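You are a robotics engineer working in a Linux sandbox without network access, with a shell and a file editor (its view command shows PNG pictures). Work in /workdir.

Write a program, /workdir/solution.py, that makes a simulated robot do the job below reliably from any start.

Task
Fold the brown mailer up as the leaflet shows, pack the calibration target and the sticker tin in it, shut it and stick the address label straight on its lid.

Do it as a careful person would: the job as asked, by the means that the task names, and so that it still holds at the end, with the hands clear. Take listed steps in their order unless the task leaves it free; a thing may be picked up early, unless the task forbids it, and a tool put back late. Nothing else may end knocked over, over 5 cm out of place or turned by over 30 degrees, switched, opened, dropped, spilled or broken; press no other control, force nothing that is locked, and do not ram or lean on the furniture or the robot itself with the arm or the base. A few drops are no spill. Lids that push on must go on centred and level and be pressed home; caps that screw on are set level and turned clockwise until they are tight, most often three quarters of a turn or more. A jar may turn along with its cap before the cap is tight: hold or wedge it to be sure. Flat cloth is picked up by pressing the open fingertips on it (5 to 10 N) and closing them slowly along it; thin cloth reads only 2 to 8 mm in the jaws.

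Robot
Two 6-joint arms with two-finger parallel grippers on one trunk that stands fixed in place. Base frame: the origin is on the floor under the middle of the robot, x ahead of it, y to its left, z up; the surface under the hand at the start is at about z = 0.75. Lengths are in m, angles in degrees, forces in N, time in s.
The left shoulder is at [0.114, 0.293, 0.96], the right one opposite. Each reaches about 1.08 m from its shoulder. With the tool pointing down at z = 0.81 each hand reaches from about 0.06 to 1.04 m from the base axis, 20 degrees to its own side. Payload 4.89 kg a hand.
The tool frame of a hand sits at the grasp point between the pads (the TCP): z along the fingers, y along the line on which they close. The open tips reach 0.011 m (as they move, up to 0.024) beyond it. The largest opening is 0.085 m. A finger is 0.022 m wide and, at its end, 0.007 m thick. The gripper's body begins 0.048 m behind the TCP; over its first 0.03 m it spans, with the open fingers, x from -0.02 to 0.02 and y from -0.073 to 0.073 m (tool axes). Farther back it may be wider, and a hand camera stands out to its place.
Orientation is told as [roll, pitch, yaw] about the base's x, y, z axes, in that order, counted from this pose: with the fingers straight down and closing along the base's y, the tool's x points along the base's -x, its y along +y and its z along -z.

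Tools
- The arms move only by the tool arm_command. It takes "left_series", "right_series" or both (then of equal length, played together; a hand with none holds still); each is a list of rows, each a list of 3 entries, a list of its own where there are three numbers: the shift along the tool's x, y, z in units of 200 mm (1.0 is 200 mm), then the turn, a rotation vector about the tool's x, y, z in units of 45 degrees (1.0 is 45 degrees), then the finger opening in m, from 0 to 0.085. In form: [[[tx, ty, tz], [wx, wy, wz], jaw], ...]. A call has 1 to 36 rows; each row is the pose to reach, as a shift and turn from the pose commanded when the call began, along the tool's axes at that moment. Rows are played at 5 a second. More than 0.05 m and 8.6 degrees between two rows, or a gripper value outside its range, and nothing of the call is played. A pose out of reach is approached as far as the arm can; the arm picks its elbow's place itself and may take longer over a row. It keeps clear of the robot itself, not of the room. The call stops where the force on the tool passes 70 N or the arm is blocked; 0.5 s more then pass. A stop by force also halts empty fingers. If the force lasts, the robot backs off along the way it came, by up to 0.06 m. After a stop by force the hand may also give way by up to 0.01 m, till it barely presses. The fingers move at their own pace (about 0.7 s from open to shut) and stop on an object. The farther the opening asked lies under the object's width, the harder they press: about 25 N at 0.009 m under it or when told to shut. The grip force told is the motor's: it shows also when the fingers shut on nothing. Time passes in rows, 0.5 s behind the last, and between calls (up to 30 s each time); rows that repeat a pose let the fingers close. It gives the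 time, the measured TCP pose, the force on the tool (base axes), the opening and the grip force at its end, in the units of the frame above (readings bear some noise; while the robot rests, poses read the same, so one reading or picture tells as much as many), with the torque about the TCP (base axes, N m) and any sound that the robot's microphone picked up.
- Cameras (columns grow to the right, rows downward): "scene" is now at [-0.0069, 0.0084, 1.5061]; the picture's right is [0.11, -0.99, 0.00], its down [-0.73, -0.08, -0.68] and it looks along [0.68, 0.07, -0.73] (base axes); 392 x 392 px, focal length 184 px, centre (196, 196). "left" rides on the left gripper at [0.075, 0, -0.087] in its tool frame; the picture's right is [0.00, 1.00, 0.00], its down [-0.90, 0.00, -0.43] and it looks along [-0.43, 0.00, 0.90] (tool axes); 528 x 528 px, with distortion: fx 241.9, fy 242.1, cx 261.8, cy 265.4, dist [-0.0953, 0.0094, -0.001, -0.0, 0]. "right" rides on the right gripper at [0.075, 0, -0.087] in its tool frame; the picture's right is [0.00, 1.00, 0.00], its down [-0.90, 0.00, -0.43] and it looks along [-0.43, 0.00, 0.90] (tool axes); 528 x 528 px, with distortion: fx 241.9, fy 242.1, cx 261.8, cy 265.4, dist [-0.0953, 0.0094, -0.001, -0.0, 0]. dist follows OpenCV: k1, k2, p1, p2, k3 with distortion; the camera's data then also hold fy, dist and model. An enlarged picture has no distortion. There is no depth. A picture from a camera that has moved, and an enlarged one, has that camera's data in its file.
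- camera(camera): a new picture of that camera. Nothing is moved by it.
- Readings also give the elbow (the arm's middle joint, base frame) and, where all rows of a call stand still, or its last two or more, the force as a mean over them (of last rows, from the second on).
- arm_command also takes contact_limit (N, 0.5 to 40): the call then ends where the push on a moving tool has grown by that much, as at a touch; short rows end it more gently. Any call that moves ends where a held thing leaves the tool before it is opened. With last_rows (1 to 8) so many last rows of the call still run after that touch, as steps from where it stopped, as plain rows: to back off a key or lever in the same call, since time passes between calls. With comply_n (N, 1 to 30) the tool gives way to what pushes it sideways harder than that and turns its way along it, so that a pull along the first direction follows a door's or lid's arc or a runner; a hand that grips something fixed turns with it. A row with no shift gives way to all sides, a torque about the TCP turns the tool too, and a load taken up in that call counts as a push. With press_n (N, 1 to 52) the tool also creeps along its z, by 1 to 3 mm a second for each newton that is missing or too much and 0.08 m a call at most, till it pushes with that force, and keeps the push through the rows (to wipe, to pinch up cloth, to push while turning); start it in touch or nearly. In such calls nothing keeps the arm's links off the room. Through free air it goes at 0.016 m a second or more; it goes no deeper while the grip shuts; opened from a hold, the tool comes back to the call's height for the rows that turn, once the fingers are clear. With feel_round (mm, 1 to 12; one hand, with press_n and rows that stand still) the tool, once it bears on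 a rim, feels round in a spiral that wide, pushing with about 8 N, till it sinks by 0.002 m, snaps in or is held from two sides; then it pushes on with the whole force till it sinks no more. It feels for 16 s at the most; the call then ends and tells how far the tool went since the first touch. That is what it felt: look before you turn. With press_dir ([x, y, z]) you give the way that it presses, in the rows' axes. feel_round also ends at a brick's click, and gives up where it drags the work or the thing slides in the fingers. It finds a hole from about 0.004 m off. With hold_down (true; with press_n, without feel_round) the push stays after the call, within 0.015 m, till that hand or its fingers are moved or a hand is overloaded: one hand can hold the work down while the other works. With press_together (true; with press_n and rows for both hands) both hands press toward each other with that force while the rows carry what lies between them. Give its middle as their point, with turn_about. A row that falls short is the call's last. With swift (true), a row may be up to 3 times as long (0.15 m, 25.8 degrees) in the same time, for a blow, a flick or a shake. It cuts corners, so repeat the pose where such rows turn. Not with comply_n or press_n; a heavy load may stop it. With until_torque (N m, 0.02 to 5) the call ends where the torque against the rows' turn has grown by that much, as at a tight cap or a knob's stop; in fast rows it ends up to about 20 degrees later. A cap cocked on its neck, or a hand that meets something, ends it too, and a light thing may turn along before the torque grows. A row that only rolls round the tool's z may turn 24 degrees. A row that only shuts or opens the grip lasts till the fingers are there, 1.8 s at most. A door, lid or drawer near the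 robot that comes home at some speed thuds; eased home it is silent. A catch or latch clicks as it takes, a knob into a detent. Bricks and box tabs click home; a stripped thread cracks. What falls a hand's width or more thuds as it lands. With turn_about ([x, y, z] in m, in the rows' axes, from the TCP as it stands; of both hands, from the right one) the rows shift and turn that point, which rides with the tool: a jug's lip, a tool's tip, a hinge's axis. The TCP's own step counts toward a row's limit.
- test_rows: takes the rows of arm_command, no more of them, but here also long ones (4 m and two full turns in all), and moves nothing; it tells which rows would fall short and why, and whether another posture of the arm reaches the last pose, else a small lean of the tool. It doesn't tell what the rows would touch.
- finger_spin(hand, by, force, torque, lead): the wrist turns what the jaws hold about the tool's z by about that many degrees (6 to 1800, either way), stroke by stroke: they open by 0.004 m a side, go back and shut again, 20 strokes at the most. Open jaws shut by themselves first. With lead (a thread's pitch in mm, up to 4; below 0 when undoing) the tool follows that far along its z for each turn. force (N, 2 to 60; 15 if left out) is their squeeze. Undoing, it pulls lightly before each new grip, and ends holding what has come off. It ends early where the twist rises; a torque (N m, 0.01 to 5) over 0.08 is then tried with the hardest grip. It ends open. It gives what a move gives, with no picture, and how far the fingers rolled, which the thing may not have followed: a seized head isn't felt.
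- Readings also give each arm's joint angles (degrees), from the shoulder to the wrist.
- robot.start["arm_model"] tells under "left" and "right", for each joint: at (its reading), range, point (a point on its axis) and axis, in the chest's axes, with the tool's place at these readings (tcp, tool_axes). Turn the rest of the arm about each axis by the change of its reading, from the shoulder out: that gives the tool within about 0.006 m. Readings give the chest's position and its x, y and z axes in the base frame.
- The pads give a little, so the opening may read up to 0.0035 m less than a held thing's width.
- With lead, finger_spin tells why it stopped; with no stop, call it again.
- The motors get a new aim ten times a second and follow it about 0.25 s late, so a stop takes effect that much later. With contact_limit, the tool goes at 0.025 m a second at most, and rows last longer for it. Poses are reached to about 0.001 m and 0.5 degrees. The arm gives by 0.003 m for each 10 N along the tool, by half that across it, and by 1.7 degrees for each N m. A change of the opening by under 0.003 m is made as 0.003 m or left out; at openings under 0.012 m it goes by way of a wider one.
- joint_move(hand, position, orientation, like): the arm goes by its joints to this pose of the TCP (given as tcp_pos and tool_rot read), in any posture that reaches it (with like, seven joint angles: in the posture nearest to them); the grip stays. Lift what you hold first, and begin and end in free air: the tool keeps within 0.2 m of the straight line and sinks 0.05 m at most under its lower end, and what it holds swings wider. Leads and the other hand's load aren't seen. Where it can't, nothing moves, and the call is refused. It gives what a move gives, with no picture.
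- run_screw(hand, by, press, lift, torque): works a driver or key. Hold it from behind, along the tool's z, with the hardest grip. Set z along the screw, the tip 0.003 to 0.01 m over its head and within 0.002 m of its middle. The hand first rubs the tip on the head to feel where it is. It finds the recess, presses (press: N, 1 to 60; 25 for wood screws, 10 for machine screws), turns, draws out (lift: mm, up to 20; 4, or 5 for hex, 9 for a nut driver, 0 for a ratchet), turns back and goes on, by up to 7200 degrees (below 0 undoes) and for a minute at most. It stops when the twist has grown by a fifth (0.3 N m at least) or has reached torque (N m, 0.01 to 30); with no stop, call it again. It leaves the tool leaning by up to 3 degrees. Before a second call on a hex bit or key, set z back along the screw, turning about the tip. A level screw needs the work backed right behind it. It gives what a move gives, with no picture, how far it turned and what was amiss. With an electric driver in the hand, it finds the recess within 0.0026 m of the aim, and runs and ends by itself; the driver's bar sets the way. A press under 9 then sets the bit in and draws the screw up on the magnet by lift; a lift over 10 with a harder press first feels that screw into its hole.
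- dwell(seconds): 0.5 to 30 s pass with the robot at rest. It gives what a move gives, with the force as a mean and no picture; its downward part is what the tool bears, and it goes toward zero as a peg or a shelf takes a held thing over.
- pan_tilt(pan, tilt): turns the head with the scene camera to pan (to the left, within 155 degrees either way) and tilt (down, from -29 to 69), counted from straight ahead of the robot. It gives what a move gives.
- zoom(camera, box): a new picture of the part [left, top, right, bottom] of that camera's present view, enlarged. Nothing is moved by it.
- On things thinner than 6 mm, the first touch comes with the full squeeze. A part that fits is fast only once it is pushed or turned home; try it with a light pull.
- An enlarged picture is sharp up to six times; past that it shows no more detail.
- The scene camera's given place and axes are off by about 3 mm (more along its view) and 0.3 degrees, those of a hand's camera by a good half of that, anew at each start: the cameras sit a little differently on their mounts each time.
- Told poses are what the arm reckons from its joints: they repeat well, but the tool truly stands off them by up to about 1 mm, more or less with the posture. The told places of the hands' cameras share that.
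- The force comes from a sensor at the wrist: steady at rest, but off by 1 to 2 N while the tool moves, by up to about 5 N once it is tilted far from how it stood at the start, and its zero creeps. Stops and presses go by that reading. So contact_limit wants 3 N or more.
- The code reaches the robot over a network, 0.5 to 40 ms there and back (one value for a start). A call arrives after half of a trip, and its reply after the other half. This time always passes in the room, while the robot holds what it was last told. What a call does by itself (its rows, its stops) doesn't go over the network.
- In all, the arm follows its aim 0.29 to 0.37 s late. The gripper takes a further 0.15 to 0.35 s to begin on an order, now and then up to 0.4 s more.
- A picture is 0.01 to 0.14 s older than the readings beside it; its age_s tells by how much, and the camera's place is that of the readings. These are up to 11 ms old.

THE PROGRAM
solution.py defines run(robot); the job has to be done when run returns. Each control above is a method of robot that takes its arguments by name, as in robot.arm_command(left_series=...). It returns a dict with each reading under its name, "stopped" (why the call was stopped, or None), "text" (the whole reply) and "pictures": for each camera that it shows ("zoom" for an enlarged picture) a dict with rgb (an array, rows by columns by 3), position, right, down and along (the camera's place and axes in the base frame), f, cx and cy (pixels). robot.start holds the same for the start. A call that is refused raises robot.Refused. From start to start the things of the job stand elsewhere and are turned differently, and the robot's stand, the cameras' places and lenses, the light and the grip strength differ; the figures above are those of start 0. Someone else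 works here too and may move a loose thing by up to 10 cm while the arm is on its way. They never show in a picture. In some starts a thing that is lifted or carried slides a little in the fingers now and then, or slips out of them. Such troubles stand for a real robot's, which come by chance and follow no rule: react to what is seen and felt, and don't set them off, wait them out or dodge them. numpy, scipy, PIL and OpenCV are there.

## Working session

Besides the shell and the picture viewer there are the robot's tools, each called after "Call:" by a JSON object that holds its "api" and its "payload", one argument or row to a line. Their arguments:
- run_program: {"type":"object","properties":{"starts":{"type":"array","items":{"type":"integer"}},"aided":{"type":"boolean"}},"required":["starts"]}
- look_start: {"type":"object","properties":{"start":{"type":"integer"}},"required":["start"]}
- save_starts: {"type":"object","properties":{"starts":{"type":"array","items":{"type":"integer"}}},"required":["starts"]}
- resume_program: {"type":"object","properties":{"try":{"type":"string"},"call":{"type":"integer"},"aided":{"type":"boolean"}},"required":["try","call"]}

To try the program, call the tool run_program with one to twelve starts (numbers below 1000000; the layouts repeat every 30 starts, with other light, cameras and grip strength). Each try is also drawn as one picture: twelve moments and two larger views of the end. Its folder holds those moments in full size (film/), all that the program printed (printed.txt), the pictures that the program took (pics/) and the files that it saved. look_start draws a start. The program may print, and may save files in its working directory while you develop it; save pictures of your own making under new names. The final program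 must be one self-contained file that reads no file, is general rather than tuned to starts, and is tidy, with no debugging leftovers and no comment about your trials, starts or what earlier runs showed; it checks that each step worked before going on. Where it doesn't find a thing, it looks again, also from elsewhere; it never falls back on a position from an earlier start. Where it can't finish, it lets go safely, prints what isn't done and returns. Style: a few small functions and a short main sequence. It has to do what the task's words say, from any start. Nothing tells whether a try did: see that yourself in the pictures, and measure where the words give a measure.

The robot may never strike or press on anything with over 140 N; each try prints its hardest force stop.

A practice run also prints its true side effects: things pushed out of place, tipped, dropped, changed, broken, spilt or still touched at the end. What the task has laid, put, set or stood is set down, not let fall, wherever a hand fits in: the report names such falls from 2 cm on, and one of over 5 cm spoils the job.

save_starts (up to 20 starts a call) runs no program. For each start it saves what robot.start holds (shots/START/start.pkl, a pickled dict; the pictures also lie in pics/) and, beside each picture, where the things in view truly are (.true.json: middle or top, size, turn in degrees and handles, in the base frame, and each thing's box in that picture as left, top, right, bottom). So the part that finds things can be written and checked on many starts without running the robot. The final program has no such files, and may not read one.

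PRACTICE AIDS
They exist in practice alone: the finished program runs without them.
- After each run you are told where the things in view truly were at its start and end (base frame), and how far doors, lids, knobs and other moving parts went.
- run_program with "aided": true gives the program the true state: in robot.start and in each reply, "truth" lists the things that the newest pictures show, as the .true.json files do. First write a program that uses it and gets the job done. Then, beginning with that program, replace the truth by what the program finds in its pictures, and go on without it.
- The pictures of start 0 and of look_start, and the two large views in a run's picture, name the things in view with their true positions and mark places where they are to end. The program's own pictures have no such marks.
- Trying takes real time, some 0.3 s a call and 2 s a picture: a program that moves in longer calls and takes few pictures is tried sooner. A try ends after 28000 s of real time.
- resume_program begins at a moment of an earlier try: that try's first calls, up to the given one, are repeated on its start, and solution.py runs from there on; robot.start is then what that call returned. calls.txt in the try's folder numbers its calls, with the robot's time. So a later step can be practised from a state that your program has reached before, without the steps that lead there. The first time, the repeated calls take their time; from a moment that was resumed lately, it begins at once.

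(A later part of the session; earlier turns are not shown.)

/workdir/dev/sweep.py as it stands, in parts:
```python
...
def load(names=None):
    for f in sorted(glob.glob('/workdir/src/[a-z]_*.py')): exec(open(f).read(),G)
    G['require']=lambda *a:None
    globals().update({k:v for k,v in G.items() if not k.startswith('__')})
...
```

```bash
cd /workdir; cat src/d_place.py
```

```text
# ---------------------------------------------------------------- finding things

Block = namedtuple('Block', 'frame length width height')
Bench = namedtuple('Bench', 'edge board feeder')


def clearance(points, blocks):
    """How far each point is from the nearest block; negative inside one."""
    gaps = []
    for frame, length, width, height in blocks:
        beyond = np.abs(frame.local(points)) - (length / 2, width / 2, 0)
        beyond[..., 2] = np.where(points[..., 2] > TABLE, beyond[..., 2] - height, -1e3)
        gaps.append(np.linalg.norm(np.maximum(beyond, 0), axis=-1) + np.minimum(beyond.max(axis=-1), 0))
    return np.min(gaps, axis=0)


def obstacles(bench):
    """The board, the things on it, the feeder and its label."""
    return [Block(bench.board, 150, 190, 8), Block(bench.board, 100, 150, 25), Block(bench.feeder, 120, 118, 75),
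            Block(bench.feeder.moved(0, -61), 72, 46, 76)]


def apart(a, b):
    """How far two frames differ, with a degree counted as 2 mm."""
    return max(np.hypot(a.x - b.x, a.y - b.y), 2 * abs(wrap(a.yaw - b.yaw)))


def locate(views, cue, solids, near, reach, yaws, pitch):
    return refine(views, cue, lambda _: solids, search(views, cue, solids, near, reach, yaws, pitch))


def find_feeder(views, near, reach):
    """The feeder, turned so that its label sticks out towards -v; None if it is not seen."""
    seen = locate(views, dark_cue, cuboid(120, 118, 0, 75), near, reach, range(0, 90, 9), 12)
    sides = [seen.frame.moved(dyaw=90 * k) for k in range(4)]
    patch = prism(rectangle(-25, 25, -50, -43), 75, 75)
    light = [sum(sample(view.rgb[..., 1] * view.clear, view.pixel(side.point(patch))).mean() for view in views)
             for side in sides]
    return sides[np.argmax(light)] if seen.support > 0.3 else None


def survey(arms):
    """Find the table's edge, the board, the feeder and the flat mailer, and calibrate the hand cameras on it."""
    middle = Frame(660, 60, -90)
    for v, w in ((0, 370), (70, 420), (-70, 330)):
        arms.go({hand: [middle.pose((s * 200, v, w), lean())] for hand, s in SIDE.items()})
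        views = arms.look(*SIDE)
        blank = locate(views, card_cue, mailer_shape({}), middle, 210, range(0, 360, 6), 14)
        board = locate(views, board_cue, cuboid(150, 190, 0, 8), middle.moved(-330, 30), 200, range(0, 180, 9), 14)
        feeder = find_feeder(views, middle.moved(330, 10), 190)
        if blank.support < 0.6 or board.support < 0.5 or not feeder:
            continue
        over = Frame(*blank.frame.point((0, 50, 0))[:2], -90)
        arms.go({hand: [over.pose((s * 115, 0, 300), lean(camera=s * U))] for hand, s in SIDE.items()})
        both, mounts = views + arms.look(*SIDE), dict(arms.mounts)
        blank = refine(both, card_cue, mailer_shape, blank.frame, mounts=mounts)
        if blank.support > 0.7:
            arms.mounts = mounts
            for view in views:
                view.mount = mounts[view.name]
            return Bench(find_edge(views), board.frame, feeder), blank.frame
    raise Failed('the mailer, the kitting board or the label feeder is not in sight')


def sight_mailer(views, near, folds):
    loose = [name for name in ('front', 'back', 'lid') if name in folds]
    seen = refine(views, card_cue, mailer_shape, near, folds, loose)
    if seen.support < 0.7:
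        found = search(views, card_cue, mailer_shape(folds), near, 120, near.yaw + np.arange(-42, 43, 6), 8)
        seen = max(seen, refine(views, card_cue, mailer_shape, found, folds, loose), key=lambda s: s.support)
    return seen


def find_mailer(arms, near, folds, hands=tuple(SIDE)):
    """Look at the mailer from above with these hands; it must show about these folds."""
    over = Frame(near.x, near.y, -90)
    for v, w in ((20, 240), (-10, 330)):
        arms.go({hand: [over.pose((SIDE[hand] * 135, v, w), lean())] for hand in hands})
        seen = sight_mailer(arms.look(*hands), near, folds)
        if seen.support > 0.55:
            return seen
    raise Failed('the mailer is not in sight, or not folded as it should be by now')


# ---------------------------------------------------------------- sliding the flat mailer to the table's edge

def rim_points(solids, count):
    """Points along the lower and upper rims of prisms."""
    rims = [rim for solid in solids for rim in np.split(solid, 2)]
    return np.vstack([np.linspace(rim, np.roll(rim, 1, axis=0), count, endpoint=False).reshape(-1, 3) for rim in rims])


BLANK_RIM = rim_points([solid for name, solid in zip(PANELS, mailer_shape({})) if name not in ('base', 'back')], 4)
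BLANK_RIM = BLANK_RIM[BLANK_RIM[:, 2] == 0]
HAND_ROOM = np.vstack([np.linspace((s * 150, 70, 10), (s * u, v, w), 12) for s in (-1, 1)
                       for u, v, w in ((270, 50, 28), (290, 20, 85), (270, 75, 70))]
                      + [np.linspace((-150, 200, 55), (-280, 200, 70), 8)])


def choose_station(bench):
    """The place for folding: the front wall overhangs the edge, with room for the flaps and the hands."""
    def merit(f):
        room = clearance(f.point(np.vstack([BLANK_RIM, HAND_ROOM])), obstacles(bench)).min()
        return min(room, 25) - abs(f.y - 60) / 25

    return max((bench.edge.moved(u, 24) for u in range(-220, 121, 5)), key=merit)


def plan_slide(start, goal, bench):
    """Frames that take the flat mailer to the goal, past the obstacles; the last stretch runs straight in."""
    near, swing = goal.moved(0, 25), wrap(goal.yaw - start.yaw)
    count = int(max(np.hypot(near.x - start.x, near.y - start.y) / 10, abs(swing) / 3.5)) + 4
    straight = np.linspace((start.x, start.y, start.yaw), (near.x, near.y, start.yaw + swing), count + 1)

    def course(x):
        return np.vstack([straight[0], straight[1:-1] + x.reshape(-1, 3), straight[-1]])

    def costs(x):
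        way = course(x)
        frames = [Frame(*place) for place in way[1:-1]]
        rim = np.array([f.point(BLANK_RIM) for f in frames])
        depth = bench.edge.local(np.array([f.origin for f in frames]))[:, 1]
        pinch = np.maximum(15 - clearance(rim, obstacles(bench)), 0)
        return np.concatenate([(np.diff(way, axis=0) * (1, 1, 2.5)).ravel(), 2 * np.linalg.norm(pinch, axis=1),
                               0.3 * np.maximum(165 * ramp(np.abs(way[1:-1, 2] - way[-1, 2]), 10, 70) - depth, 0),
                               np.maximum(bench.edge.local(rim)[..., 1].max(axis=1) - 460, 0)])

    way = course(least_squares(costs, np.zeros(3 * count - 3), max_nfev=25).x)
    return [Frame(*place) for place in way] + [goal.moved(0, v) for v in (15, 5, -4)]


def cage_pose(f, hand, cage, gap, w):
    """A fingertip in the corner between an ear and a side flap; two opposite corners cage the mailer."""
    swap, diagonal = cage
    s = SIDE[hand] * swap
    return f.pose((s * (138.5 + gap), s * diagonal * (63.7 + gap), w), lean(camera=-swap * V))


def cage_span(way, cage, bench):
    """For how many frames of the way this cage keeps the arms uncrossed and the fingers clear."""
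    tips = np.array([[cage_pose(f, hand, cage, 8, 0).p * (1, 1, 0) + TABLE * W for hand in SIDE] for f in way])
    depth = bench.edge.local(tips)[..., 1]
    board, _, *feeder = obstacles(bench)
    fine = ((tips[:, 0, 1] - tips[:, 1, 1] > 125)
            & (clearance(tips, [board]) > 22).all(axis=1) & (clearance(tips, feeder) > 55).all(axis=1)
            & ((np.minimum.accumulate(depth) > -5) | (depth < np.minimum.accumulate(depth) + 3) | (depth < -22)).all(axis=1))
    return np.argmin([*fine, False])


def slide_blank(arms, way, cage):
    """Take the flat mailer along the way; False if the fingers came down on it instead of beside it."""
    def both(*places):
        return {hand: [cage_pose(f, hand, cage, gap, w) for f, gap, w in places] for hand in SIDE}

    arms.go(both((way[0], 8, 100), (way[0], 8, 25)))
    free = {hand: arms.force(hand)[2] for hand in SIDE}
    arms.go(both((way[0], 8, 6), (way[0], 8, -2)), step=5)
    if max(arms.force(hand)[2] - free[hand] for hand in SIDE) > 14:
        arms.go(both((way[0], 8, 150)))
        return way[0]
    arms.go(both((way[0], 4, -2), *[(f, 1, -2) for f in way + way[-1:] * 2]), step=15)
    arms.go(both((way[-1], 5, 3), (way[-1], 6, 150)))
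    return way[-1]


def at_station(f, station):
    u, v, _ = station.local(f.origin)
    return abs(u) < 12 and -7 < v < 6 and abs(wrap(f.yaw - station.yaw)) < 2.5


def bring_to_station(arms, blank, station, bench):
    for _ in range(8):
        if at_station(blank, station):
            return blank
        way = plan_slide(blank, station, bench)
        span, cage = max((cage_span(way, (a, b), bench), (a, b)) for a in (-1, 1) for b in (-1, 1))
        require(span > 2, 'there is no room for the fingers beside the flat mailer')
        arms.go({hand: [cage_pose(blank, hand, cage, 8, 200)] for hand in SIDE})
        seen = sight_mailer(arms.look(*SIDE), blank, {})
        if seen.support > 0.55 and apart(seen.frame, blank) < 4:
            blank = slide_blank(arms, way[:span], cage)
        blank = find_mailer(arms, blank, {}).frame
    raise Failed("the flat mailer does not get to the table's edge")
```

```bash
cd /workdir; cat src/e_fold.py src/g_shut.py
```

```text
# ---------------------------------------------------------------- folding the tray

def wall_push(f, R, crease, outward, angle, r):
    """Fingertips behind a wall that stands at this angle, r from its crease."""
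    along, push = outward * cos(angle) + W * sin(angle), W * cos(angle) - outward * sin(angle)
    return f.pose(against(crease + along * r - 1.5 * push, push, R), R)


def raise_front_wall(arms, f):
    """Lift the overhanging front wall from below and overbend it, since it springs back."""
    R = lean(20, -35)

    def at(angle, r=43):
        return wall_push(f, R, np.array([25, -51.5, 1.5]), -V, angle, r)

    arms.go({'left': [f.pose((15, 28, 90), lean(0, 25))],
             'right': [f.pose((25, -135, 60), R), f.pose((25, -122, -20), R)]})
    arms.hold_down('left', f, 15, 28, lean(0, 25), 25)
    arms.move('right', *[at(a, 43 + 11 * ramp(a, 0, 130)) for a in range(-24, 133, 6)],
              *[shifted(at(132, 54), -W * d) for d in (5, 10, 14, 17, 19)])
    arms.wait(8)
    arms.move('right', *map(at, (135, 120, 100, 80, 65)), f.pose((45, -85, 90), R))


def crease_back_wall(arms, f):
    """Pin the back wall and tip the base up by the front wall, so that the back wall lifts off the table."""
    R = lean(-25, 25, -U)

    def grip(tip=0, r=32, jaw=0):
        angle = tip + 80 - 40 * ramp(tip, 0, 60)
        along = W * sin(angle) - V * cos(angle)
        crease = np.array([45, 51.5 - 103 * cos(tip), 1.5 + 103 * sin(tip)])
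        return f.pose(crease + along * r, pointing(-along * cos(20) - U * sin(20), U), jaw)

    arms.go({'left': [f.pose((15, 35, 40), lean(0, 25)), f.pose((-45, 96, 60), R)], 'right': [grip(0, 85, 40)]})
    arms.move('right', grip(jaw=40), grip(), grip(), step=20)
    require(1.5 < arms.pose('right').jaw < 5, 'the front wall does not stand')
    arms.hold_down('left', f, -45, 96, R, 15)
    arms.move('right', *map(grip, [*range(5, 86, 5), *[85] * 8, *range(80, 44, -5)]))
    arms.move('left', f.pose((-60, 110, 40), R), f.pose((-190, 190, 100), lean(-45, 0, -U)))
    arms.move('right', *map(grip, range(40, -1, -5)))
    arms.move('right', grip(jaw=40), grip(0, 85, 40))


def raise_back_wall(arms, f):
    """Lift the back wall by its lid, then overbend it."""
    def at(angle, r):
        k = ramp(angle, 50, 120)
        return wall_push(f, lean(20 * k - 45, 20 * k, -U), np.array([35 * k - 55, 51.5, 1.5]), V, angle, r)

    R, aside = lean(25, 0, U), lean(-45, 0, -U)
    arms.go({'left': [f.pose((-150, 222, 60), aside), at(17, 180)], 'right': [f.pose((150, -20, 100), R)]})
    arms.hold_down('right', f, 160, 5, R, 25)
    arms.move('left', *[at(a, 180) for a in range(24, 123, 6)])
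    arms.move('left', at(125, 150), at(127, 110), at(128, 75), at(131, 50), step=20)
    arms.move('left', *[at(a, 33 / cos(180 - a)) for a in (136, 141, 146, 151, 156, 160)])
    arms.wait(8)
    arms.move('left', at(138, 46), at(126, 60), at(122, 120), *[at(a, 180) for a in (115, 105, 97, 89, 81, 73)],
              f.pose((-190, 150, 160), aside))
    arms.move('right', f.pose((160, 5, 40), R), f.pose((150, -50, 100), R))


def wall_pinch(f, hand, w, jaw, v=-51.5):
    s = SIDE[hand]
    return f.pose((s * (50 + 0.27 * (w - 25)), v, w), lean(s * 15, 0, s * U), jaw)


def take_wall(arms, f, hand):
    """Hold the mailer by its front wall, which also sets that wall upright."""
    arms.move(hand, wall_pinch(f, hand, 95, 50, -58))
    arms.move(hand, wall_pinch(f, hand, 25, 50, -58), wall_pinch(f, hand, 25, 50),
              *[wall_pinch(f, hand, 25, 0)] * 3, step=25)
    require(1.5 < arms.pose(hand).jaw < 5, 'the front wall is not in the fingers')


def leave_wall(arms, f, hand):
    arms.move(hand, *[wall_pinch(f, hand, 25, 45)] * 2, wall_pinch(f, hand, 25, 45, -56),
              wall_pinch(f, hand, 100, 45, -56))


def flap_push(f, R, s, end, crease, angle):
    """Fingertips behind an upright flap on side s that is bent in by this angle from the front (-1) or back (1)."""
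    along, push = s * U * cos(angle) - end * V * sin(angle), -s * U * sin(angle) - end * V * cos(angle)
    tip = against(np.array(crease) + along * (38 - 4 * ramp(angle, 40, 110)) - 1.5 * push, push, R)
    return f.pose((*tip[:2], crease[2]), R)


def fold_ears(arms, f, hand):
    s = SIDE[hand]

    def at(end, angle, w=19):
        tilt = s * (1 - ramp(angle, 40, 110))
        return flap_push(f, lean(48 * tilt, -25) if end > 0 else lean(25 * tilt), s, end, (85 * s, 55 * end, w), angle)

    R = lean(s * 48, -25)
    for end, way_in in ((1, [f.pose((s * 190, 85, 90), R), f.pose((s * 160, 88, 25), R), at(1, -22)]),
                        (-1, [at(-1, -25, 85), at(-1, -25)])):
        arms.move(hand, *way_in, *[at(end, a) for a in [*range(-10, 151, 10), *[160] * 9, 140, 120]], at(end, 120, 85))


def right_back_wall(arms, f, hand):
    """Push the back wall upright, so that its ears lie low enough for the side walls to close over them."""
    s = SIDE[hand]
    R = lean(s * 45, 20, s * U)
    arms.move(hand, f.pose((s * 185, 30, 130), lean(s * 30)),
              *[f.pose((s * u, v, 120), R) for u, v in ((165, 125), (105, 125), (105, 80))])
    arms.move(hand, *[f.pose((s * 105, 52, 120), R)] * 3, step=10)
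    arms.move(hand, f.pose((s * 105, 75, 120), R), f.pose((s * 175, 85, 125), R),
              f.pose((s * 185, 20, 120), lean(s * 30, -20)))


def raise_side_wall(arms, f, hand):
    """Get under the overhanging corner of the side flap, lift it and push its inner part over the ears."""
    s = SIDE[hand]
    R = lean(s * 42, -8 * ramp(f.x, 420, 500))

    def lift(angle):
        r = 113 - 18 * ramp(angle, 0, 85)
        return f.pose((s * (88.3 + r * cos(angle) + 12 * sin(angle)), 40 * ramp(angle, 20, 80) - 45,
                       1.5 + r * sin(angle) - 12 * cos(angle)), R)

    def over(u, w, tilt):
        tip = against((s * u, -5, w), -0.8 * s * U - 0.6 * W, lean(s * tilt, -8))
        return f.pose((tip[0], -5, tip[2]), lean(s * tilt, -8))

    arms.move(hand, f.pose((s * 205, -45, 110), R), f.pose((s * 230, -50, 20), R))
    arms.move(hand, f.pose((s * 230, -47, -20), R), f.pose((s * 203, -45, -20), R), step=20)
    arms.move(hand, *map(lift, [*range(0, 31, 5), *range(36, 91, 6)]))
    arms.move(hand, *[over(*a) for a in ((84, 92, 30), (74, 89, 18), (65, 82, 8), (58, 73, 0), (55, 66, 0))], step=8)


def lock_side_wall(arms, f, hand):
    """Roll the inner wall down between the open fingers, squeeze it to the outer one and press its tab home."""
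    s, R = SIDE[hand], lean(0, -8)

    def jaws(inner, outer, w, jaw=None):
        return f.pose((s * (inner + outer) / 2, -5, w), R, outer - inner if jaw is None else jaw)

    arms.move(hand, *[jaws(56, outer, 66) for outer in (66, 76, 86, 98, 98)])
    arms.move(hand, *[jaws(*a) for a in ((56, 98, 54), (56, 95, 43), (57, 93, 33), (58, 92, 24), (59, 91, 16))], step=5)
    for inner, w in ((63, 17), (68, 19), (73, 21), (77, 23)):
        arms.move(hand, *[jaws(inner, 90.5, w)] * 2)
    arms.move(hand, *[jaws(80, 89.8, 23, 0)] * 2)
    arms.move(hand, jaws(80, 89.8, 19, 0), step=1)
    arms.move(hand, *[jaws(70, 100, 19)] * 2)
    arms.move(hand, jaws(70, 100, 75), f.pose((s * 84, 0, 75), R), f.pose((s * 84, 0, 67), R))
    arms.move(hand, f.pose((s * 84, 0, 55), R), step=3, contact_limit=10)
    arms.move(hand, f.pose((s * 84, 0, 100), R))


# ---------------------------------------------------------------- shutting the lid

def fold_wing(arms, f, hand):
    """One hand holds the lid's top while the other overbends a wing."""
    s, holder = SIDE[hand], OTHER[hand]

    def pinch(back, jaw):
        return f.pose((-s * (45 + back * sin(25)), 51.5, 145 + back * cos(25)), lean(-s * 25, 0, -s * U), jaw)

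    def at(angle):
        return flap_push(f, lean(s * (48 - 36 * ramp(angle, 40, 110)), -25), s, 1, (76.8 * s, 51.5, 118), angle)

    R = lean(s * 48, -25)
    arms.go({holder: [pinch(90, 50)], hand: [f.pose((s * 175, 0, 150), R), f.pose((s * 170, 85, 125), R)]})
    arms.move(holder, pinch(0, 50), *[pinch(0, 0)] * 3, step=25)
    require(1.5 < arms.pose(holder).jaw < 5, 'the lid is not in the fingers')
    arms.move(hand, *map(at, [*range(-25, 160, 10), 163, 170]))
    arms.wait(3)
    arms.move(hand, *map(at, (150, 130, 110, 90, 70)), f.pose((s * 150, -10, 170), lean(s * 30, -15)))
    arms.move(holder, *[pinch(0, 45)] * 2, pinch(90, 45))


def tuck_axes(lid, tuck):
    """The tuck flap's crease, its direction and the way it is pushed in, at these folds."""
    angle = lid + tuck
    return (np.array([0, 51.5 - 99.8 * sin(lid), 59.5 + 99.8 * cos(lid)]),
            W * cos(angle) - V * sin(angle), -V * cos(angle) - W * sin(angle))


def backstop(f, v=53.5, w=42):
    R = lean(-55, 38)
    return f.pose(against((0, v, w), -V, R), R)


def crease_tuck(arms, f):
    """The left hand stands behind the mailer, where it stays, while the right one bends the tuck flap."""
    def grip(tuck, jaw=0, back=0):
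        crease, along, _ = tuck_axes(0, tuck)
        z = -along * cos(30) - U * sin(30)
        return f.pose(crease + 15 * U + 22 * along - z * back, pointing(z, U), jaw)

    arms.go({'right': [grip(0, 50, 70)],
             'left': [f.pose((-170, 40, 170), lean(-30, 10)), f.pose((-120, 100, 110), lean(-50, 25)), backstop(f, 75, 50)]})
    arms.go({'right': [grip(0, 50), *[grip(0)] * 3], 'left': [backstop(f)]}, step=25)
    require(1.5 < arms.pose('right').jaw < 5, 'the tuck flap is not in the fingers')
    arms.move('right', *map(grip, range(7, 85, 7)))
    arms.wait(4)
    arms.move('right', grip(75), grip(65), *[grip(60, 30)] * 2, grip(60, 30, 50))


def close_lid(arms, f):
    """One finger on the tuck flap and one on the lid steer the flap in behind the front wall."""
    jaw = 40

    def straddle(lid, tuck, rise=0):
        crease, along, push = tuck_axes(lid, tuck)
        finger = 28 * along - 1.5 * push
        tilt = max(0, lid - np.degrees(np.arccos((1.5 - finger @ (V * cos(lid) + W * sin(lid))) / jaw)))
        return f.pose(crease + finger + (V * cos(tilt) + W * sin(tilt)) * jaw / 2 + W * rise, lean(0, -tilt, U), jaw)

    def press(lid):
        finger = np.array([0, 51.5, 59.5]) + 80 * (W * cos(lid) - V * sin(lid)) + 1.5 * (V * cos(lid) + W * sin(lid))
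        return f.pose(finger - (V * cos(12) + W * sin(12)) * jaw / 2, lean(0, -12, U), jaw)

    arms.move('right', f.pose((30, -20, 235), lean(20, -35, U), jaw), straddle(0, 42, 30), straddle(0, 42))
    arms.move('right', *[straddle(*a) for a in ((2, 60), (5, 75), (10, 87), (18, 94), (26, 99), (34, 105), (42, 111),
                                                (49, 117), (54, 120), (58, 121), (62, 120), (66, 115), (69, 109))], step=10)
    arms.move('right', *map(press, (71, 74, 77, 80, 83, 86, 88, 90)))
    arms.move('right', press(96), step=2, contact_limit=10)
    arms.wait(4)
    arms.move('right', press(80), press(60), step=10)
    arms.move('left', backstop(f, 80, 50), f.pose((-150, 100, 130), lean(-40, 20)))
```

```bash
cd /workdir; cat dev/s2.py dev/s3.py dev/m3.py
```

```text
ITEMS={'calibration target':(52,16,-31),'sticker tin':(46,17,38)}
def item_frame(c,yaw): return Frame(c,(yaw+90)%180-180)
GRIP=lean(0,-12)
def put_pose(f,u,w,width,j):
    p,R,_=f.at((u,4,w),rv([0,-14*np.sign(u),0])@GRIP,width); return p,R,j/1000
def pack(b,f,name):
    width,height,u=ITEMS[name]; b.pic('scene'); t=b.truth[name]; g=item_frame(t['centre'],t['yaw'])
    at=lambda w,j:g.at((0,0,w),GRIP,width)[:2]+(j/1000,)
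    b.mv('left',[at(130,width+18),at(50,width+18)]); b.mv('left',[at(14,width+18)]+[at(14,width-6)]*3,step=.02); b.st(g,'gripped',['left'])
    b.mv('left',[at(120,width-6),f.at((-150,-25,130),GRIP,width-6),put_pose(f,u,110,width,width-6),put_pose(f,u,25,width,width-6)]); b.st(f,'above',['left'])
    b.mv('left',[put_pose(f,u,8,width,width-6)],step=.003,contact_limit=3); b.st(f,'down',['left'])
    p,R=b.cmd['left']; j=(width+6)/1000
    b.mv('left',[(p,R,j)]*3+[(p+W_*.02,R,j),put_pose(f,u,115,width,width+6),f.at((-150,-25,130),GRIP,width+6)]); b.pic('scene')
    t=b.truth[name]; log(name,np.round(f.loc(t['centre'])),t['yaw']-f.yaw,t['tilt']); b.st(f,'packed',['left'])
def top_pinch(f,h,d,j):
    s=SIDE[h]; return f.at((s*(45+d*sin(25)),51.5,145+d*cos(25)),lean(s*25,0,cam=s*U_),j)
def wing_pose(f,s,al,w=118,rho=36):
    k=np.clip((al-40)/70,0,1); R=lean(s*(48-36*k),-25)
    d=s*U_*cos(al)-V_*sin(al); n=-s*U_*sin(al)-V_*cos(al)
    p=against(np.array([76.8*s,51.5,w])+d*(rho+4*(1-k))-1.5*n,n,R); p[2]=w
    return f.at(p,R)
def wing(b,f,h):
    s=SIDE[h]; o=OTHER[h]; R=lean(s*48,-25)
    b.go(**{o:[top_pinch(f,o,90,50)],h:[f.at((s*175,0,150),R),f.at((s*170,85,125),R)]})
    b.mv(o,[top_pinch(f,o,0,50)]+[top_pinch(f,o,0,0)]*3,step=.025); b.st(f,'lid held')
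    b.mv(h,[wing_pose(f,s,a) for a in [*range(-25,160,10),163,170]]); b.wait(3); b.st(f,'wing bent')
    b.mv(h,[wing_pose(f,s,a) for a in (150,130,110,90,70)]+[f.at((s*150,-10,170),lean(s*30,-15))]); b.st(f,'wing free')
    b.mv(o,[top_pinch(f,o,0,45)]*2+[top_pinch(f,o,90,45)]); b.st(f,'wing done')
def tuck_axes(be,ta):
    ridge=np.array([0,51.5-99.8*sin(be),59.5+99.8*cos(be)]); a=be+ta
    return ridge,-V_*sin(a)+W_*cos(a),-V_*cos(a)-W_*sin(a)
def tuck_grip(f,s,be,ta,j=0,back=0):
    ridge,d,_=tuck_axes(be,ta); z=-(d*cos(30)+s*U_*sin(30))
    return f.at(ridge+s*15*U_+d*22-z*back,axes(z,s*U_),j)
def backstop(f,h,v=53.5,w=42):
    s=SIDE[h]; R=lean(s*55,38); p=against((0,v,w),-V_,R); return f.at(p,R)
def crease_tuck(b,f,h,X=91):
    s=SIDE[h]; o=OTHER[h]; at=lambda *a:tuck_grip(f,s,*a); R=lean(-s*50,25)
    b.go(**{h:[at(0,0,50,70)],o:[f.at((-s*170,40,170),lean(-s*30,10)),f.at((-s*120,100,110),R),backstop(f,o,75,50)]})
    b.go(**{h:[at(0,0,50)]+[at(0,0)]*3,o:[backstop(f,o)]},step=.025); b.st(f,'tuck held')
    b.mv(h,[at(0,t) for t in np.linspace(7,X,13)]); b.wait(4); b.st(f,'tuck bent')
    b.mv(h,[at(0,X-10),at(0,X-20),at(0,X-25,30),at(0,X-25,30),at(0,X-25,30,50)]); b.st(f,'tuck free')
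def straddle(f,s,be,ta,r=28,j=40,up=0):
    ridge,d,n=tuck_axes(be,ta); p=ridge+d*r-1.5*n; m=V_*cos(be)+W_*sin(be)
    tau=max(0,be-np.degrees(np.arccos(np.clip((1.5-(p-ridge)@m)/j,-1,1)))); y=V_*cos(tau)+W_*sin(tau)
    return f.at(p+y*j/2+W_*up,lean(0,-tau,cam=s*U_),j)
def lid_press(f,s,be,r=20,j=40,tau=12):
    p=np.array([0,51.5,59.5])+(99.8-r)*(W_*cos(be)-V_*sin(be))+1.5*(V_*cos(be)+W_*sin(be)); y=V_*cos(tau)+W_*sin(tau)
    return f.at(p-y*j/2,lean(0,-tau,cam=s*U_),j)
PATH=[(0,45),(2,60),(5,75),(10,87),(18,92),(26,96),(34,101),(42,107),(49,112),(54,115),(58,116),(62,115),(66,112),(69,108)]
def shut(b,f,h):
    s=SIDE[h]; o=OTHER[h]
    b.mv(h,[f.at((s*30,-20,235),lean(s*20,-35,cam=s*U_),40),straddle(f,s,0,45,up=30),straddle(f,s,0,45)]); b.st(f,'over tuck')
    for seg in (PATH[1:5],PATH[5:9],PATH[9:11],PATH[11:]):
        b.mv(h,[straddle(f,s,*a) for a in seg],step=.01); b.st(f,'closing %s'%(seg[-1],))
    b.snap(f,'t2')
    b.mv(h,[lid_press(f,s,be) for be in (71,74,77,80,83,86,88,90,91.5)]); b.st(f,'pressed')
    b.mv(h,[lid_press(f,s,96)],step=.002,contact_limit=10); b.wait(6); b.st(f,'pressed')
    b.mv(h,[lid_press(f,s,80),lid_press(f,s,60)],step=.01); b.st(f,'shut'); b.wait(8); b.snap(f,'t3'); b.st(f,'later')
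def label_grip(g,tau,far,j,lift=None,back=0,s=1):
    """pinch pose for a label whose far long edge lies at far=(u,v,w), raised by lift about that edge"""
    lift=tau if lift is None else lift
    z=V_*cos(tau)-W_*sin(tau); near=np.array(far,float)+44*(-V_*cos(lift)+W_*sin(lift))
    return g.at(near+z*(12-back),axes(z,s*U_),j)
def watch(b,h,P,name,r=60):
    pic=b.pic(h); x,y=project(pic,P); b.pic(h,name,[int(x-r),int(y-r),int(x+r),int(y+r)])
def lab(b,f,tag):
    t=b.truth['address label']; log(tag,'label',np.round(f.loc(t['centre']),1),t['yaw']-f.yaw,t['tilt'],t['size'],t['foot_top_z'])
def presser(f,u,v,w,du=-20,dv=25):
    R=lean(du,dv,cam=-U_); return f.at(against((u,v,w),-W_,R),R)
def run(robot):
    b=Dev(robot); f=Frame((.632,.088),-90); b.jaw={'left':0,'right':0}; T=27
    g=Frame((.649,-.209),-128); at=lambda w,j=0,back=0:label_grip(f,T,(21,19,w),j,None,back)
    def see(n): watch(b,'left',f.P((21,0,62)),n,90); lab(b,f,n)
    b.mv('left',[f.at((-50,30,200),lean(-40,0)),presser(f,0,60,130)])
    b.mv('right',[at(110),at(75)]); b.st(f,'over'); see('a0')
    b.mv('right',[at(61)],step=.003); b.st(f,'touch'); see('a1')
    b.mv('right',[at(57)],step=.002); b.st(f,'lower'); see('a2')
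    b.mv('left',[presser(f,21,25,85),presser(f,21,17,66)]); b.mv('left',[presser(f,21,17,50)],step=.002,contact_limit=6); b.st(f,'pressed'); see('a3')
    p,R,_=at(57); p=p+f.R@[0,sin(T),cos(T)]*.004
    b.mv('right',[(p,R,.014)]*4); b.st(f,'opened'); see('a4')
    b.mv('right',[(p+f.R@[0,-.03,.006],R,.014)],step=.004); b.st(f,'out'); see('a5')
    b.mv('right',[(p+f.R@[0.03,-.08,.06],R,.014)]); b.mv('left',[presser(f,21,17,100)]); b.st(f,'off'); see('a6')
```

```bash
cd /workdir; cat dev/sweep.py dev/vt.py dev/mk.sh dev/lg.sh dev/last.sh dev/mont.py; cat /tmp/t.py; ls runs | tail -5
```

```text
"""offline replay of src steps"""
import sys,pickle,glob,numpy as np
sys.path.insert(0,'/workdir/dev')
import geo, fake as FK
G={}
def load(names=None):
    for f in sorted(glob.glob('/workdir/src/[a-z]_*.py')): exec(open(f).read(),G)
    G['require']=lambda *a:None
    globals().update({k:v for k,v in G.items() if not k.startswith('__')})
load()
LAY=pickle.load(open('/workdir/dev/layouts.pkl','rb'))
def m(p): return (p.p/1000,p.R,p.jaw/1000)
def rect_gap(P,f,l,w,h):
    q=np.abs(f.local(P)-[0,0,h/2])-[l/2,w/2,h/2]; return (np.linalg.norm(np.maximum(q,0),axis=1)+np.minimum(q.max(1),0))
_HP={}
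def hand_pts(pose):
    j=int(round(pose.jaw/5)*5)
    if j not in _HP: _HP[j]=np.vstack([geo.box_pts(c,R,h,.012) for n,c,R,h in geo.hand_boxes(j/1000)])*1000
    return _HP[j]@pose.R.T+pose.p
RAD={'fore':68,'w1':60,'w2':55,'w3':45}
class Dry(Arms):
    lim={'reach':-.5,'joint':3,'body':5,'arms':30,'hands':7,'table':12,'feeder':10,'board':4,'mailer':4}
    def __init__(s,edge=490,feeder=None,board=None,start=4):
        st=pickle.load(open(f'/workdir/shots/{start}/start.pkl','rb'))
        s.q={h:np.array(st[h+'_joint angles'])[geo.IDX] for h in SIDE}; s.aim={h:Pose(FK.fk(h,s.q[h])[0]*1000,FK.fk(h,s.q[h])[1],85) for h in SIDE}
        s.edge,s.feeder,s.board=edge,feeder,board; s.worst={}; s.out=[]; s.time=0; s.clicks=0; s.low=[]; s.box=None; s.hits={}
    def keep(s,k,v,info=''):
        if k not in s.worst or v<s.worst[k][0]: s.worst[k]=(v,info)
    def pose(s,h): return s.aim[h]
    def force(s,h): return np.zeros(3)
    def wait(s,t): s.time+=t
    def look(s,*h): s.time+=.8; return []
    def play(s,rows,**o):
        n=len(next(iter(rows.values()))); s.time+=.5+.2*n
        for i in range(n):
            for h,path in rows.items():
                po=s.aim[h]=path[i]
                if i%2 and i<n-1: continue
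                q,e,_=geo.ik(h,po.p/1000,po.R,s.q[h]); s.keep('reach',-e*1000,h[0])
                if e<.002: s.q[h]=q
                v,k=FK.margins(h,q); s.keep('joint',v,h[0]+str(k)); C=geo.capsules(h,q); s.keep('body',FK.body_gap(C)*1000,h[0])
                s.keep('table',FK.table_link_gap(C,s.edge/1000)*1000,h[0]); P=hand_pts(po); s.low.append(P[P[:,2]<TABLE+90])
                far=P[(P-po.p)@po.R[:,2]<-10]; qq=np.c_[s.edge-far[:,0],far[:,2]-TABLE]; s.keep('table',(np.linalg.norm(np.maximum(qq,0),axis=1)+np.minimum(qq.max(1),0)).min()+6,h[0]+' hand')
                if s.feeder:
                    s.keep('feeder',min(rect_gap(P,s.feeder,120,118,75).min(),rect_gap(P,s.feeder.moved(0,-61),70,44,1).min() if 0 else 999),h[0])
                    if getattr(s,'label_there',True): s.keep('feeder',rect_gap(P-[0,0,75],s.feeder.moved(0,-61),70,44,1).min(),h[0]+' label')
                    for nm,a,b,r in C:
                        if nm in RAD: s.keep('feeder',rect_gap(np.linspace(a,b,8)*1000,s.feeder.moved(0,-12),120,142,75).min()-RAD[nm],h[0]+nm)
                if s.board: s.keep('board',min(rect_gap(P,s.board,150,190,8).min(),rect_gap(P,s.board,100,150,25).min()),h[0])
                if s.box:
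                    f,folds=s.box; M=getattr(s,'_M',None)
                    if M is None or M[0] is not s.box: M=s._M=(s.box,{nm:panel_pts(nm,f,folds) for nm in PANELS})
                    for (part,pan),d in geo.clear(m(po),M[1],.004).items():
                        if not part.startswith(('pad','tongue')): s.hits[h[0]+':'+part+'/'+pan]=min(s.hits.get(h[0]+':'+part+'/'+pan,9),d*1000)
            if i%3==0 or i==n-1:
                g=geo.arm_gap(s.q['left'],s.q['right']); s.keep('arms',g[0]*1000,g[1]+'/'+g[2])
                if np.linalg.norm(s.aim['left'].p-s.aim['right'].p)<220 and (i%6==0 or i==n-1): s.keep('hands',1000*geo.hand_gap(*[m(s.aim[h]) for h in SIDE]))
        return n,False
    def mark(s,tag):
        bad=' '.join(f'{k}={v:.0f}({i})' for k,(v,i) in s.worst.items() if v<s.lim[k])+''.join(f' {k}={v:.0f}' for k,v in s.hits.items())
        if bad: s.out.append(f'{tag}: {bad}')
        s.worst={}; s.hits={}
_PP={}
def panel_pts(nm,f,folds):
    so=dict(zip(PANELS,mailer_shape(folds)))[nm]; k=len(so)//2; mid=(so[:k]+so[k:])/2
    if nm not in _PP:
        flat=PANELS[nm][3][:k,:2]; P=[p for a,b in zip(flat,np.roll(flat,-1,0)) for p in np.linspace(a,b,int(np.linalg.norm(b-a)/3)+2)]
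        lo,hi=flat.min(0),flat.max(0); P+=[(u,v) for u in np.arange(lo[0],hi[0],5) for v in np.arange(lo[1],hi[1],5) if cv2.pointPolygonTest(flat.astype(np.float32),(float(u),float(v)),False)>0]
        _PP[nm]=np.c_[np.array(P),np.ones(len(P))]@np.linalg.pinv(np.c_[flat,np.ones(k)])
    return f.point(_PP[nm]@mid)/1000
import pickle,json,glob,time,sys
from PIL import Image
for n in ('a_geo','b_vis'): exec(open(f'/workdir/src/{n}.py').read())
np.set_printoptions(precision=2,suppress=True,linewidth=200)
def truth(s):
    d={}
    for f in glob.glob(f'/workdir/shots/{s}/pics/*.true.json'):
        for t in json.load(open(f))['things']: d[t['name']]=t
    return d
def tf(t): return Frame(t['centre'][0]*1000,t['centre'][1]*1000,t['yaw'])
def start_views(s):
    st=pickle.load(open(f'/workdir/shots/{s}/start.pkl','rb'))
    H=[Pose(np.array(st[h+'_tcp_pos'])*1000,Rotation.from_euler('xyz',st[h+'_tool_rot'],degrees=True).as_matrix()@DOWN,85) for h in SIDE]
    return {c:View(c,st['pictures'][c],np.zeros(6),H) for c in ('left','right','scene')}
def err(f,g,per=360): return np.array([f.x-g.x,f.y-g.y,wrap(f.yaw-g.yaw,per)])
def draw(view,solids,cue=None,k=1):
    im=np.clip(view.rgb*200,0,255).astype(np.uint8) if cue is None else np.dstack([view.cue(cue)*255]*3).astype(np.uint8)
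    im[view.clear<.5]=im[view.clear<.5]//2+np.array([60,0,0],np.uint8)
    im=cv2.resize(im,None,fx=k,fy=k,interpolation=cv2.INTER_CUBIC)
    if solids:
        w,n=view.outline(solids)
        for q in (view.pixel(w@np.vstack(solids))+.5)*k-.5: cv2.circle(im,(int(round(q[0])),int(round(q[1]))),0,(0,255,0),-1)
    return im
#!/bin/bash
cd /workdir/dev; cat "$@" > ../solution.py
#!/bin/bash
/workdir/dev/last.sh 260 | grep -v -e ' close ' -e OFF -e opened -e '^left' -e '^right' -e '^chest' -e '^head' -e '^time_s' -e '^stops so' | sed -E 's/[lr][fb]e:(8[789]|9[01]) ?//g; s/[lr]o:(89|90) ?//g; s/ j0//g; s/, /,/g'
#!/bin/bash
cd /workdir; d=$(ls -d runs/* | tail -1); echo $d; cut -c1-${1:-260} $d/log.txt
import sys,glob
from PIL import Image, ImageDraw
def mont(files,size=500,cols=3,out='/tmp/a.png'):
    rows=(len(files)+cols-1)//cols
    W=Image.new('RGB',(size*cols,size*rows))
    for i,f in enumerate(files):
        im=Image.open(f).convert('RGB').resize((size,size),Image.LANCZOS); ImageDraw.Draw(im).text((3,3),f.split('/')[-1],fill=(255,255,0))
        W.paste(im,(size*(i%cols),size*(i//cols)))
    W.save(out)
if __name__=='__main__':
    d=sorted(glob.glob('/workdir/runs/*'))[-1]
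    a=sys.argv[1:]
    if a[0].startswith('@'): d=glob.glob('/workdir/runs/'+a[0][1:]+'*')[0]; a=a[1:]
    size,cols=int(a[0]),int(a[1])
    fs=[f for n in a[2:] for f in sorted(glob.glob(d+'/'+n+'.png'))]
    mont(fs,size,cols)
import sys; sys.path.insert(0,"/workdir/dev")
from sweep import *
import time
from PIL import Image
im=np.full((4*420,5*400,3),255,np.uint8)
for s in range(20):
    d=LAY[s]; b=Bench(Frame(d['edge'],0,-90),Frame(*d['board']),Frame(*d['feeder'])); st=choose_station(b); blank=Frame(*d['mailer'])
    a=Dry(d['edge'],b.feeder,b.board); a.go({hand:[Frame(660,60,-90).pose((k*200,0,370),lean())] for hand,k in SIDE.items()})
    over=Frame(*blank.point((0,50,0))[:2],-90); a.go({hand:[over.pose((k*115,0,300),lean(camera=k*U))] for hand,k in SIDE.items()}); a.mark('survey')
    o=f'{s} y={st.y:.0f} room %.0f/%.0f'%tuple(clearance(st.point(P),obstacles(b)).min() for P in (BLANK_RIM,HAND_ROOM))
    ox,oy=400*(s%5),420*(s//5); px=lambda P:np.c_[ox+200-(P[:,1]-50)*.36,oy+330-(P[:,0]-300)*.36].astype(np.int32)
    cv2.polylines(im,[px(np.array([[d['edge'],-500],[d['edge'],600]]))],False,(0,0,0))
    for bl in obstacles(b): cv2.polylines(im,[px(bl.frame.point(cuboid(bl.length,bl.width,0,0)[0][:4]))],True,(0,0,200))
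    for k in range(4):
        t0=time.time(); way=plan_slide(blank,st,b); spans=[(cage_span(way,(p,q),b),(p,q)) for p in (-1,1) for q in (-1,1)]; span,cage=max(spans)
        o+=f' | {span}/{len(way)} {cage} clr %.0f t%.1f'%(min(clearance(f.point(BLANK_RIM),obstacles(b)).min() for f in way[1:]),time.time()-t0)
        if span<3: break
        a.go({hand:[cage_pose(blank,hand,cage,8,200)] for hand in SIDE}); blank=slide_blank(a,way[:span],cage); a.go({h:[Frame(blank.x,blank.y,-90).pose((SIDE[h]*135,20,240),lean())] for h in SIDE}); a.mark(f'slide{k}')
        for f in way[:span]:
            for q in px(f.point(BLANK_RIM)): im[q[1],q[0]]=(200,150,80)
        for h in SIDE: cv2.polylines(im,[px(np.array([cage_pose(f,h,cage,0,0).p for f in way[:span]]))],False,(255,0,0) if h=='right' else (0,160,0),2)
        if span==len(way): break
    print(o,a.out,flush=True); cv2.putText(im,f'{s}',(ox+10,oy+60),0,.7,(0,0,0),2)
Image.fromarray(im).resize((1400,1176),Image.LANCZOS).save('/tmp/a.png')
030_start4
031_start4
032_start4
033_start4
034_start4
```

View /workdir/start0/pics/000_scene.png

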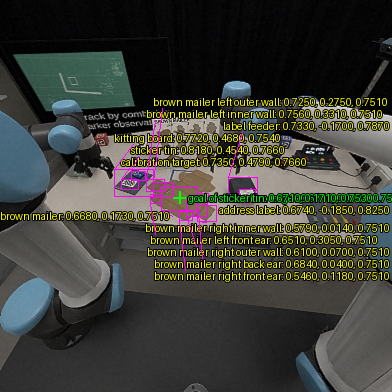

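```bash
cd /workdir; ls runs/033_start4 runs/033_start4/pics | head -60; cat runs/033_start4/log.txt | cut -c1-220; cat runs/034_start4/log.txt | cut -c1-220; python3 -c "
import pickle
L=pickle.load(open('dev/layouts.pkl','rb'))
for s in range(20): print(s,{k:(tuple(round(float(x)) for x in v) if hasattr(v,'__len__') else v) for k,v in L[s].items()})"
```

```text
runs/033_start4:
a0.png
a1.png
a2.png
a3.png
a4.png
a5.png
calls.txt
film
film.png
log.txt
pics
printed.txt
solution.py

runs/033_start4/pics:
199_right.json
199_right.png
202_left.json
202_left.png
203_zoom.json
203_zoom.png
205_left.json
205_left.png
206_zoom.json
206_zoom.png
208_left.json
208_left.png
209_zoom.json
209_zoom.png
211_left.json
211_left.png
212_zoom.json
212_zoom.png
214_left.json
214_left.png
215_zoom.json
215_zoom.png
218_left.json
218_left.png
219_zoom.json
219_zoom.png
#2 360s around L[-119, -78, 163] F[2, 3, -2] j0 R[0, -11, 70] F[0, -1, 0] j24 rt:88 rlw:98 ro:90 ri:91 l:92 b:91 tf:88 f:89 lt:88 llw:94 lbe:89 lo:90 [([-224, -196, 1], 38.0, 0)]
around label [ 0.  0. 75.] 0.0 0 [0.07, 0.044, 0.0] [0.825, 0.826]
#5 362s 12 L[-119, -78, 163] F[1, 3, -2] j0 R[0, -11, 70] F[0, -1, 0] j12 rt:88 rlw:98 ro:90 l:92 b:91 f:89 []
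12 label [ 0.  0. 74.] 0.0 0 [0.07, 0.044, 0.0] [0.823, 0.826]
#8 364s lifted L[-119, -78, 163] F[1, 3, -2] j0 R[0, -9, 84] F[0, -2, -1] j12 rt:88 rlw:98 ro:90 l:92 b:91 f:89 []
lifted label [ 0.8  0.6 80. ] 0.0 7 [0.07, 0.044, 0.0] [0.825, 0.834]
#11 366s shut L[-119, -78, 163] F[1, 3, -2] j0 R[0, -6, 90] F[0, -1, -1] j0 rt:88 rlw:98 ro:90 l:92 b:91 f:89 []
shut label [ 0.7  5.6 85. ] -1.0 25 [0.07, 0.044, 0.0] [0.825, 0.844]
#14 368s up L[-119, -78, 163] F[2, 3, -2] j0 R[0, -9, 99] F[0, -1, -1] j0 rt:88 rlw:98 ro:90 l:92 b:91 f:89 []
up label [ 1.  2. 93.] -1.0 29 [0.07, 0.044, 0.0] [0.832, 0.854]
#17 371s up L[-119, -78, 163] F[1, 3, -2] j0 R[0, -29, 129] F[0, -1, -1] j0 rt:88 rlw:98 ro:90 l:92 b:91 f:89 []
up label [ -0.  -17.8 123. ] -1.0 29 [0.07, 0.044, 0.0] [0.862, 0.884]
#2 378s over L[10, 55, 136] F[3, -1, -2] j0 R[21, -11, 90] F[-1, 0, 1] j0 l:92 f:89 tf:88 rt:88 rlw:98 rfe:89 ri:91 ro:90 b:91 lt:88 llw:94 li:91 lo:90 lbe:89 [([0, 0, 1], 0.0, 0)]
a0 label [22. -0. 84.] 0.0 29 [0.07, 0.044, 0.0] [0.822, 0.845]
#5 380s touch L[10, 55, 136] F[3, -1, -2] j0 R[21, -11, 76] F[-1, 0, 1] j0 l:92 tf:88 f:89 rt:88 rlw:98 rfe:89 ri:91 ro:90 b:91 llw:94 lt:88 li:91 lo:90 lbe:89 [([0, 0, 1], 0.0, 0)]
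a1 label [22. -0. 70.] 0.0 27 [0.07, 0.044, 0.0] [0.81, 0.83]
#8 382s lower L[10, 55, 136] F[3, -1, -2] j0 R[21, -11, 72] F[-1, 0, 1] j0 l:92 tf:88 f:89 rt:88 rlw:98 rfe:89 ri:91 ro:90 b:91 llw:94 lt:88 li:91 lo:90 lbe:89 [([0, 0, 1], 0.0, 0)]
a2 label [22.  1. 68.] 0.0 19 [0.07, 0.044, 0.0] [0.81, 0.826]
#12 385s pressed L[32, 11, 64] F[3, -1, 0] j0 R[21, -10, 71] F[-1, 1, 0] j0 l:92 tf:88 f:89 b:91 rt:88 rlw:98 ri:91 rfe:89 ro:90 llw:94 lt:88 li:91 lbe:89 lo:90 [([0, 0, 1], 0.0, 0)]
a3 label [22.  1. 68.] 0.0 39 [0.07, 0.044, 0.0] [0.809, 0.828]
#15 387s opened L[31, 11, 64] F[3, -1, -1] j0 R[21, -9, 74] F[-1, 0, 0] j14 l:92 tf:88 f:89 b:91 rt:88 rlw:98 ri:91 rfe:89 ro:90 llw:94 lt:88 li:91 lbe:89 lo:90 [([0, 0, 1], 0.0, 0)]
a4 label [22. -0. 66.] -1.0 25 [0.07, 0.044, 0.0] [0.809, 0.824]
#18 390s out L[32, 11, 64] F[3, -2, 0] j0 R[21, -39, 80] F[0, 0, 1] j14 l:92 f:89 tf:88 b:91 rt:88 rlw:98 ri:91 ro:90 rfe:89 llw:94 lt:88 li:91 lbe:89 lo:90 [([0, 0, 1], 0.0, 0)]
a5 label [22. -2. 59.] -1.0 3 [0.07, 0.044, 0.0] [0.808, 0.81]
#22 392s off L[31, 12, 106] F[3, -1, -3] j0 R[51, -88, 135] F[-1, 0, 0] j14 l:92 rt:88 b:91 rlw:98 ri:91 ro:90 tf:88 f:89 rfe:89 lt:88 llw:94 li:91 lbe:89 lo:90 [([0, 0, 1], 0.0, 0)]
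a6 label [22. -2. 59.] -1.0 3 [0.07, 0.044, 0.0] [0.808, 0.81]
0 {'edge': 490, 'mailer': (668, 173, -119), 'label': (674, -185, -76), 'feeder': (733, -170, -76), 'board': (772, 468, -107), 'target': (735, 479, -102), 'tin': (818, 454, -114)}
1 {'edge': 440, 'mailer': (668, 19, 0), 'label': (548, -218, -100), 'feeder': (608, -229, -100), 'board': (567, 443, 76), 'target': (604, 434, 81), 'tin': (520, 454, 69)}
2 {'edge': 540, 'mailer': (719, -59, -121), 'label': (692, -360, -60), 'feeder': (745, -330, -60), 'board': (734, 245, 174), 'target': (738, 283, 179), 'tin': (729, 198, 167)}
3 {'edge': 490, 'mailer': (606, 56, -73), 'label': (618, -344, -100), 'feeder': (678, -355, -100), 'board': (713, 375, -146), 'target': (691, 407, -141), 'tin': (740, 336, -153)}
4 {'edge': 490, 'mailer': (635, 80, -104), 'label': (649, -209, -128), 'feeder': (697, -247, -128), 'board': (738, 448, -73), 'target': (701, 436, -68), 'tin': (783, 462, -80)}
5 {'edge': 540, 'mailer': (658, 45, -155), 'label': (727, -349, -113), 'feeder': (783, -373, -113), 'board': (791, 306, -99), 'target': (754, 312, -94), 'tin': (838, 298, -106)}
6 {'edge': 440, 'mailer': (564, -32, -101), 'label': (617, -351, -106), 'feeder': (676, -368, -106), 'board': (617, 362, -80), 'target': (579, 355, -75), 'tin': (664, 370, -87)}
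7 {'edge': 490, 'mailer': (701, 184, -173), 'label': (655, -248, -107), 'feeder': (713, -266, -107), 'board': (799, 487, -43), 'target': (773, 460, -38), 'tin': (832, 523, -50)}
8 {'edge': 490, 'mailer': (626, -17, -66), 'label': (673, -343, -98), 'feeder': (733, -351, -98), 'board': (718, 361, 117), 'target': (752, 378, 122), 'tin': (675, 340, 110)}
9 {'edge': 440, 'mailer': (556, 105, -85), 'label': (606, -260, -113), 'feeder': (662, -284, -113), 'board': (665, 460, -37), 'target': (642, 429, -32), 'tin': (693, 498, -44)}
10 {'edge': 590, 'mailer': (723, -86, -124), 'label': (690, -391, -63), 'feeder': (744, -363, -63), 'board': (709, 281, 115), 'target': (744, 297, 120), 'tin': (666, 261, 108)}
11 {'edge': 390, 'mailer': (554, 1, -53), 'label': (486, -265, -80), 'feeder': (546, -254, -80), 'board': (581, 422, -104), 'target': (544, 431, -99), 'tin': (628, 410, -111)}
12 {'edge': 440, 'mailer': (640, 171, -131), 'label': (533, -278, -70), 'feeder': (590, -257, -70), 'board': (597, 499, 104), 'target': (634, 509, 109), 'tin': (551, 488, 97)}
13 {'edge': 440, 'mailer': (609, 66, -160), 'label': (517, -327, -103), 'feeder': (576, -341, -103), 'board': (727, 409, 177), 'target': (730, 447, -178), 'tin': (725, 361, 170)}
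14 {'edge': 540, 'mailer': (686, 135, 45), 'label': (624, -158, -102), 'feeder': (684, -171, -102), 'board': (796, 460, 0), 'target': (798, 499, -175), 'tin': (798, 413, 173)}
15 {'edge': 540, 'mailer': (694, -27, -117), 'label': (616, -354, -91), 'feeder': (677, -355, -91), 'board': (723, 316, 93), 'target': (761, 318, 98), 'tin': (675, 314, 86)}
16 {'edge': 490, 'mailer': (708, -11, 177), 'label': (582, -338, -90), 'feeder': (643, -338, -90), 'board': (666, 379, 30), 'target': (685, 346, 35), 'tin': (642, 421, 23)}
17 {'edge': 490, 'mailer': (626, 21, -65), 'label': (613, -326, -82), 'feeder': (673, -318, -82), 'board': (775, 372, 138), 'target': (800, 400, 143), 'tin': (743, 336, 131)}
18 {'edge': 540, 'mailer': (744, 84, -59), 'label': (687, -222, -76), 'feeder': (746, -207, -76), 'board': (696, 395, -113), 'target': (661, 410, -108), 'tin': (740, 377, -120)}
19 {'edge': 490, 'mailer': (670, 88, -61), 'label': (652, -252, -118), 'feeder': (706, -281, -118), 'board': (771, 400, 81), 'target': (809, 395, 86), 'tin': (724, 408, 74)}
```

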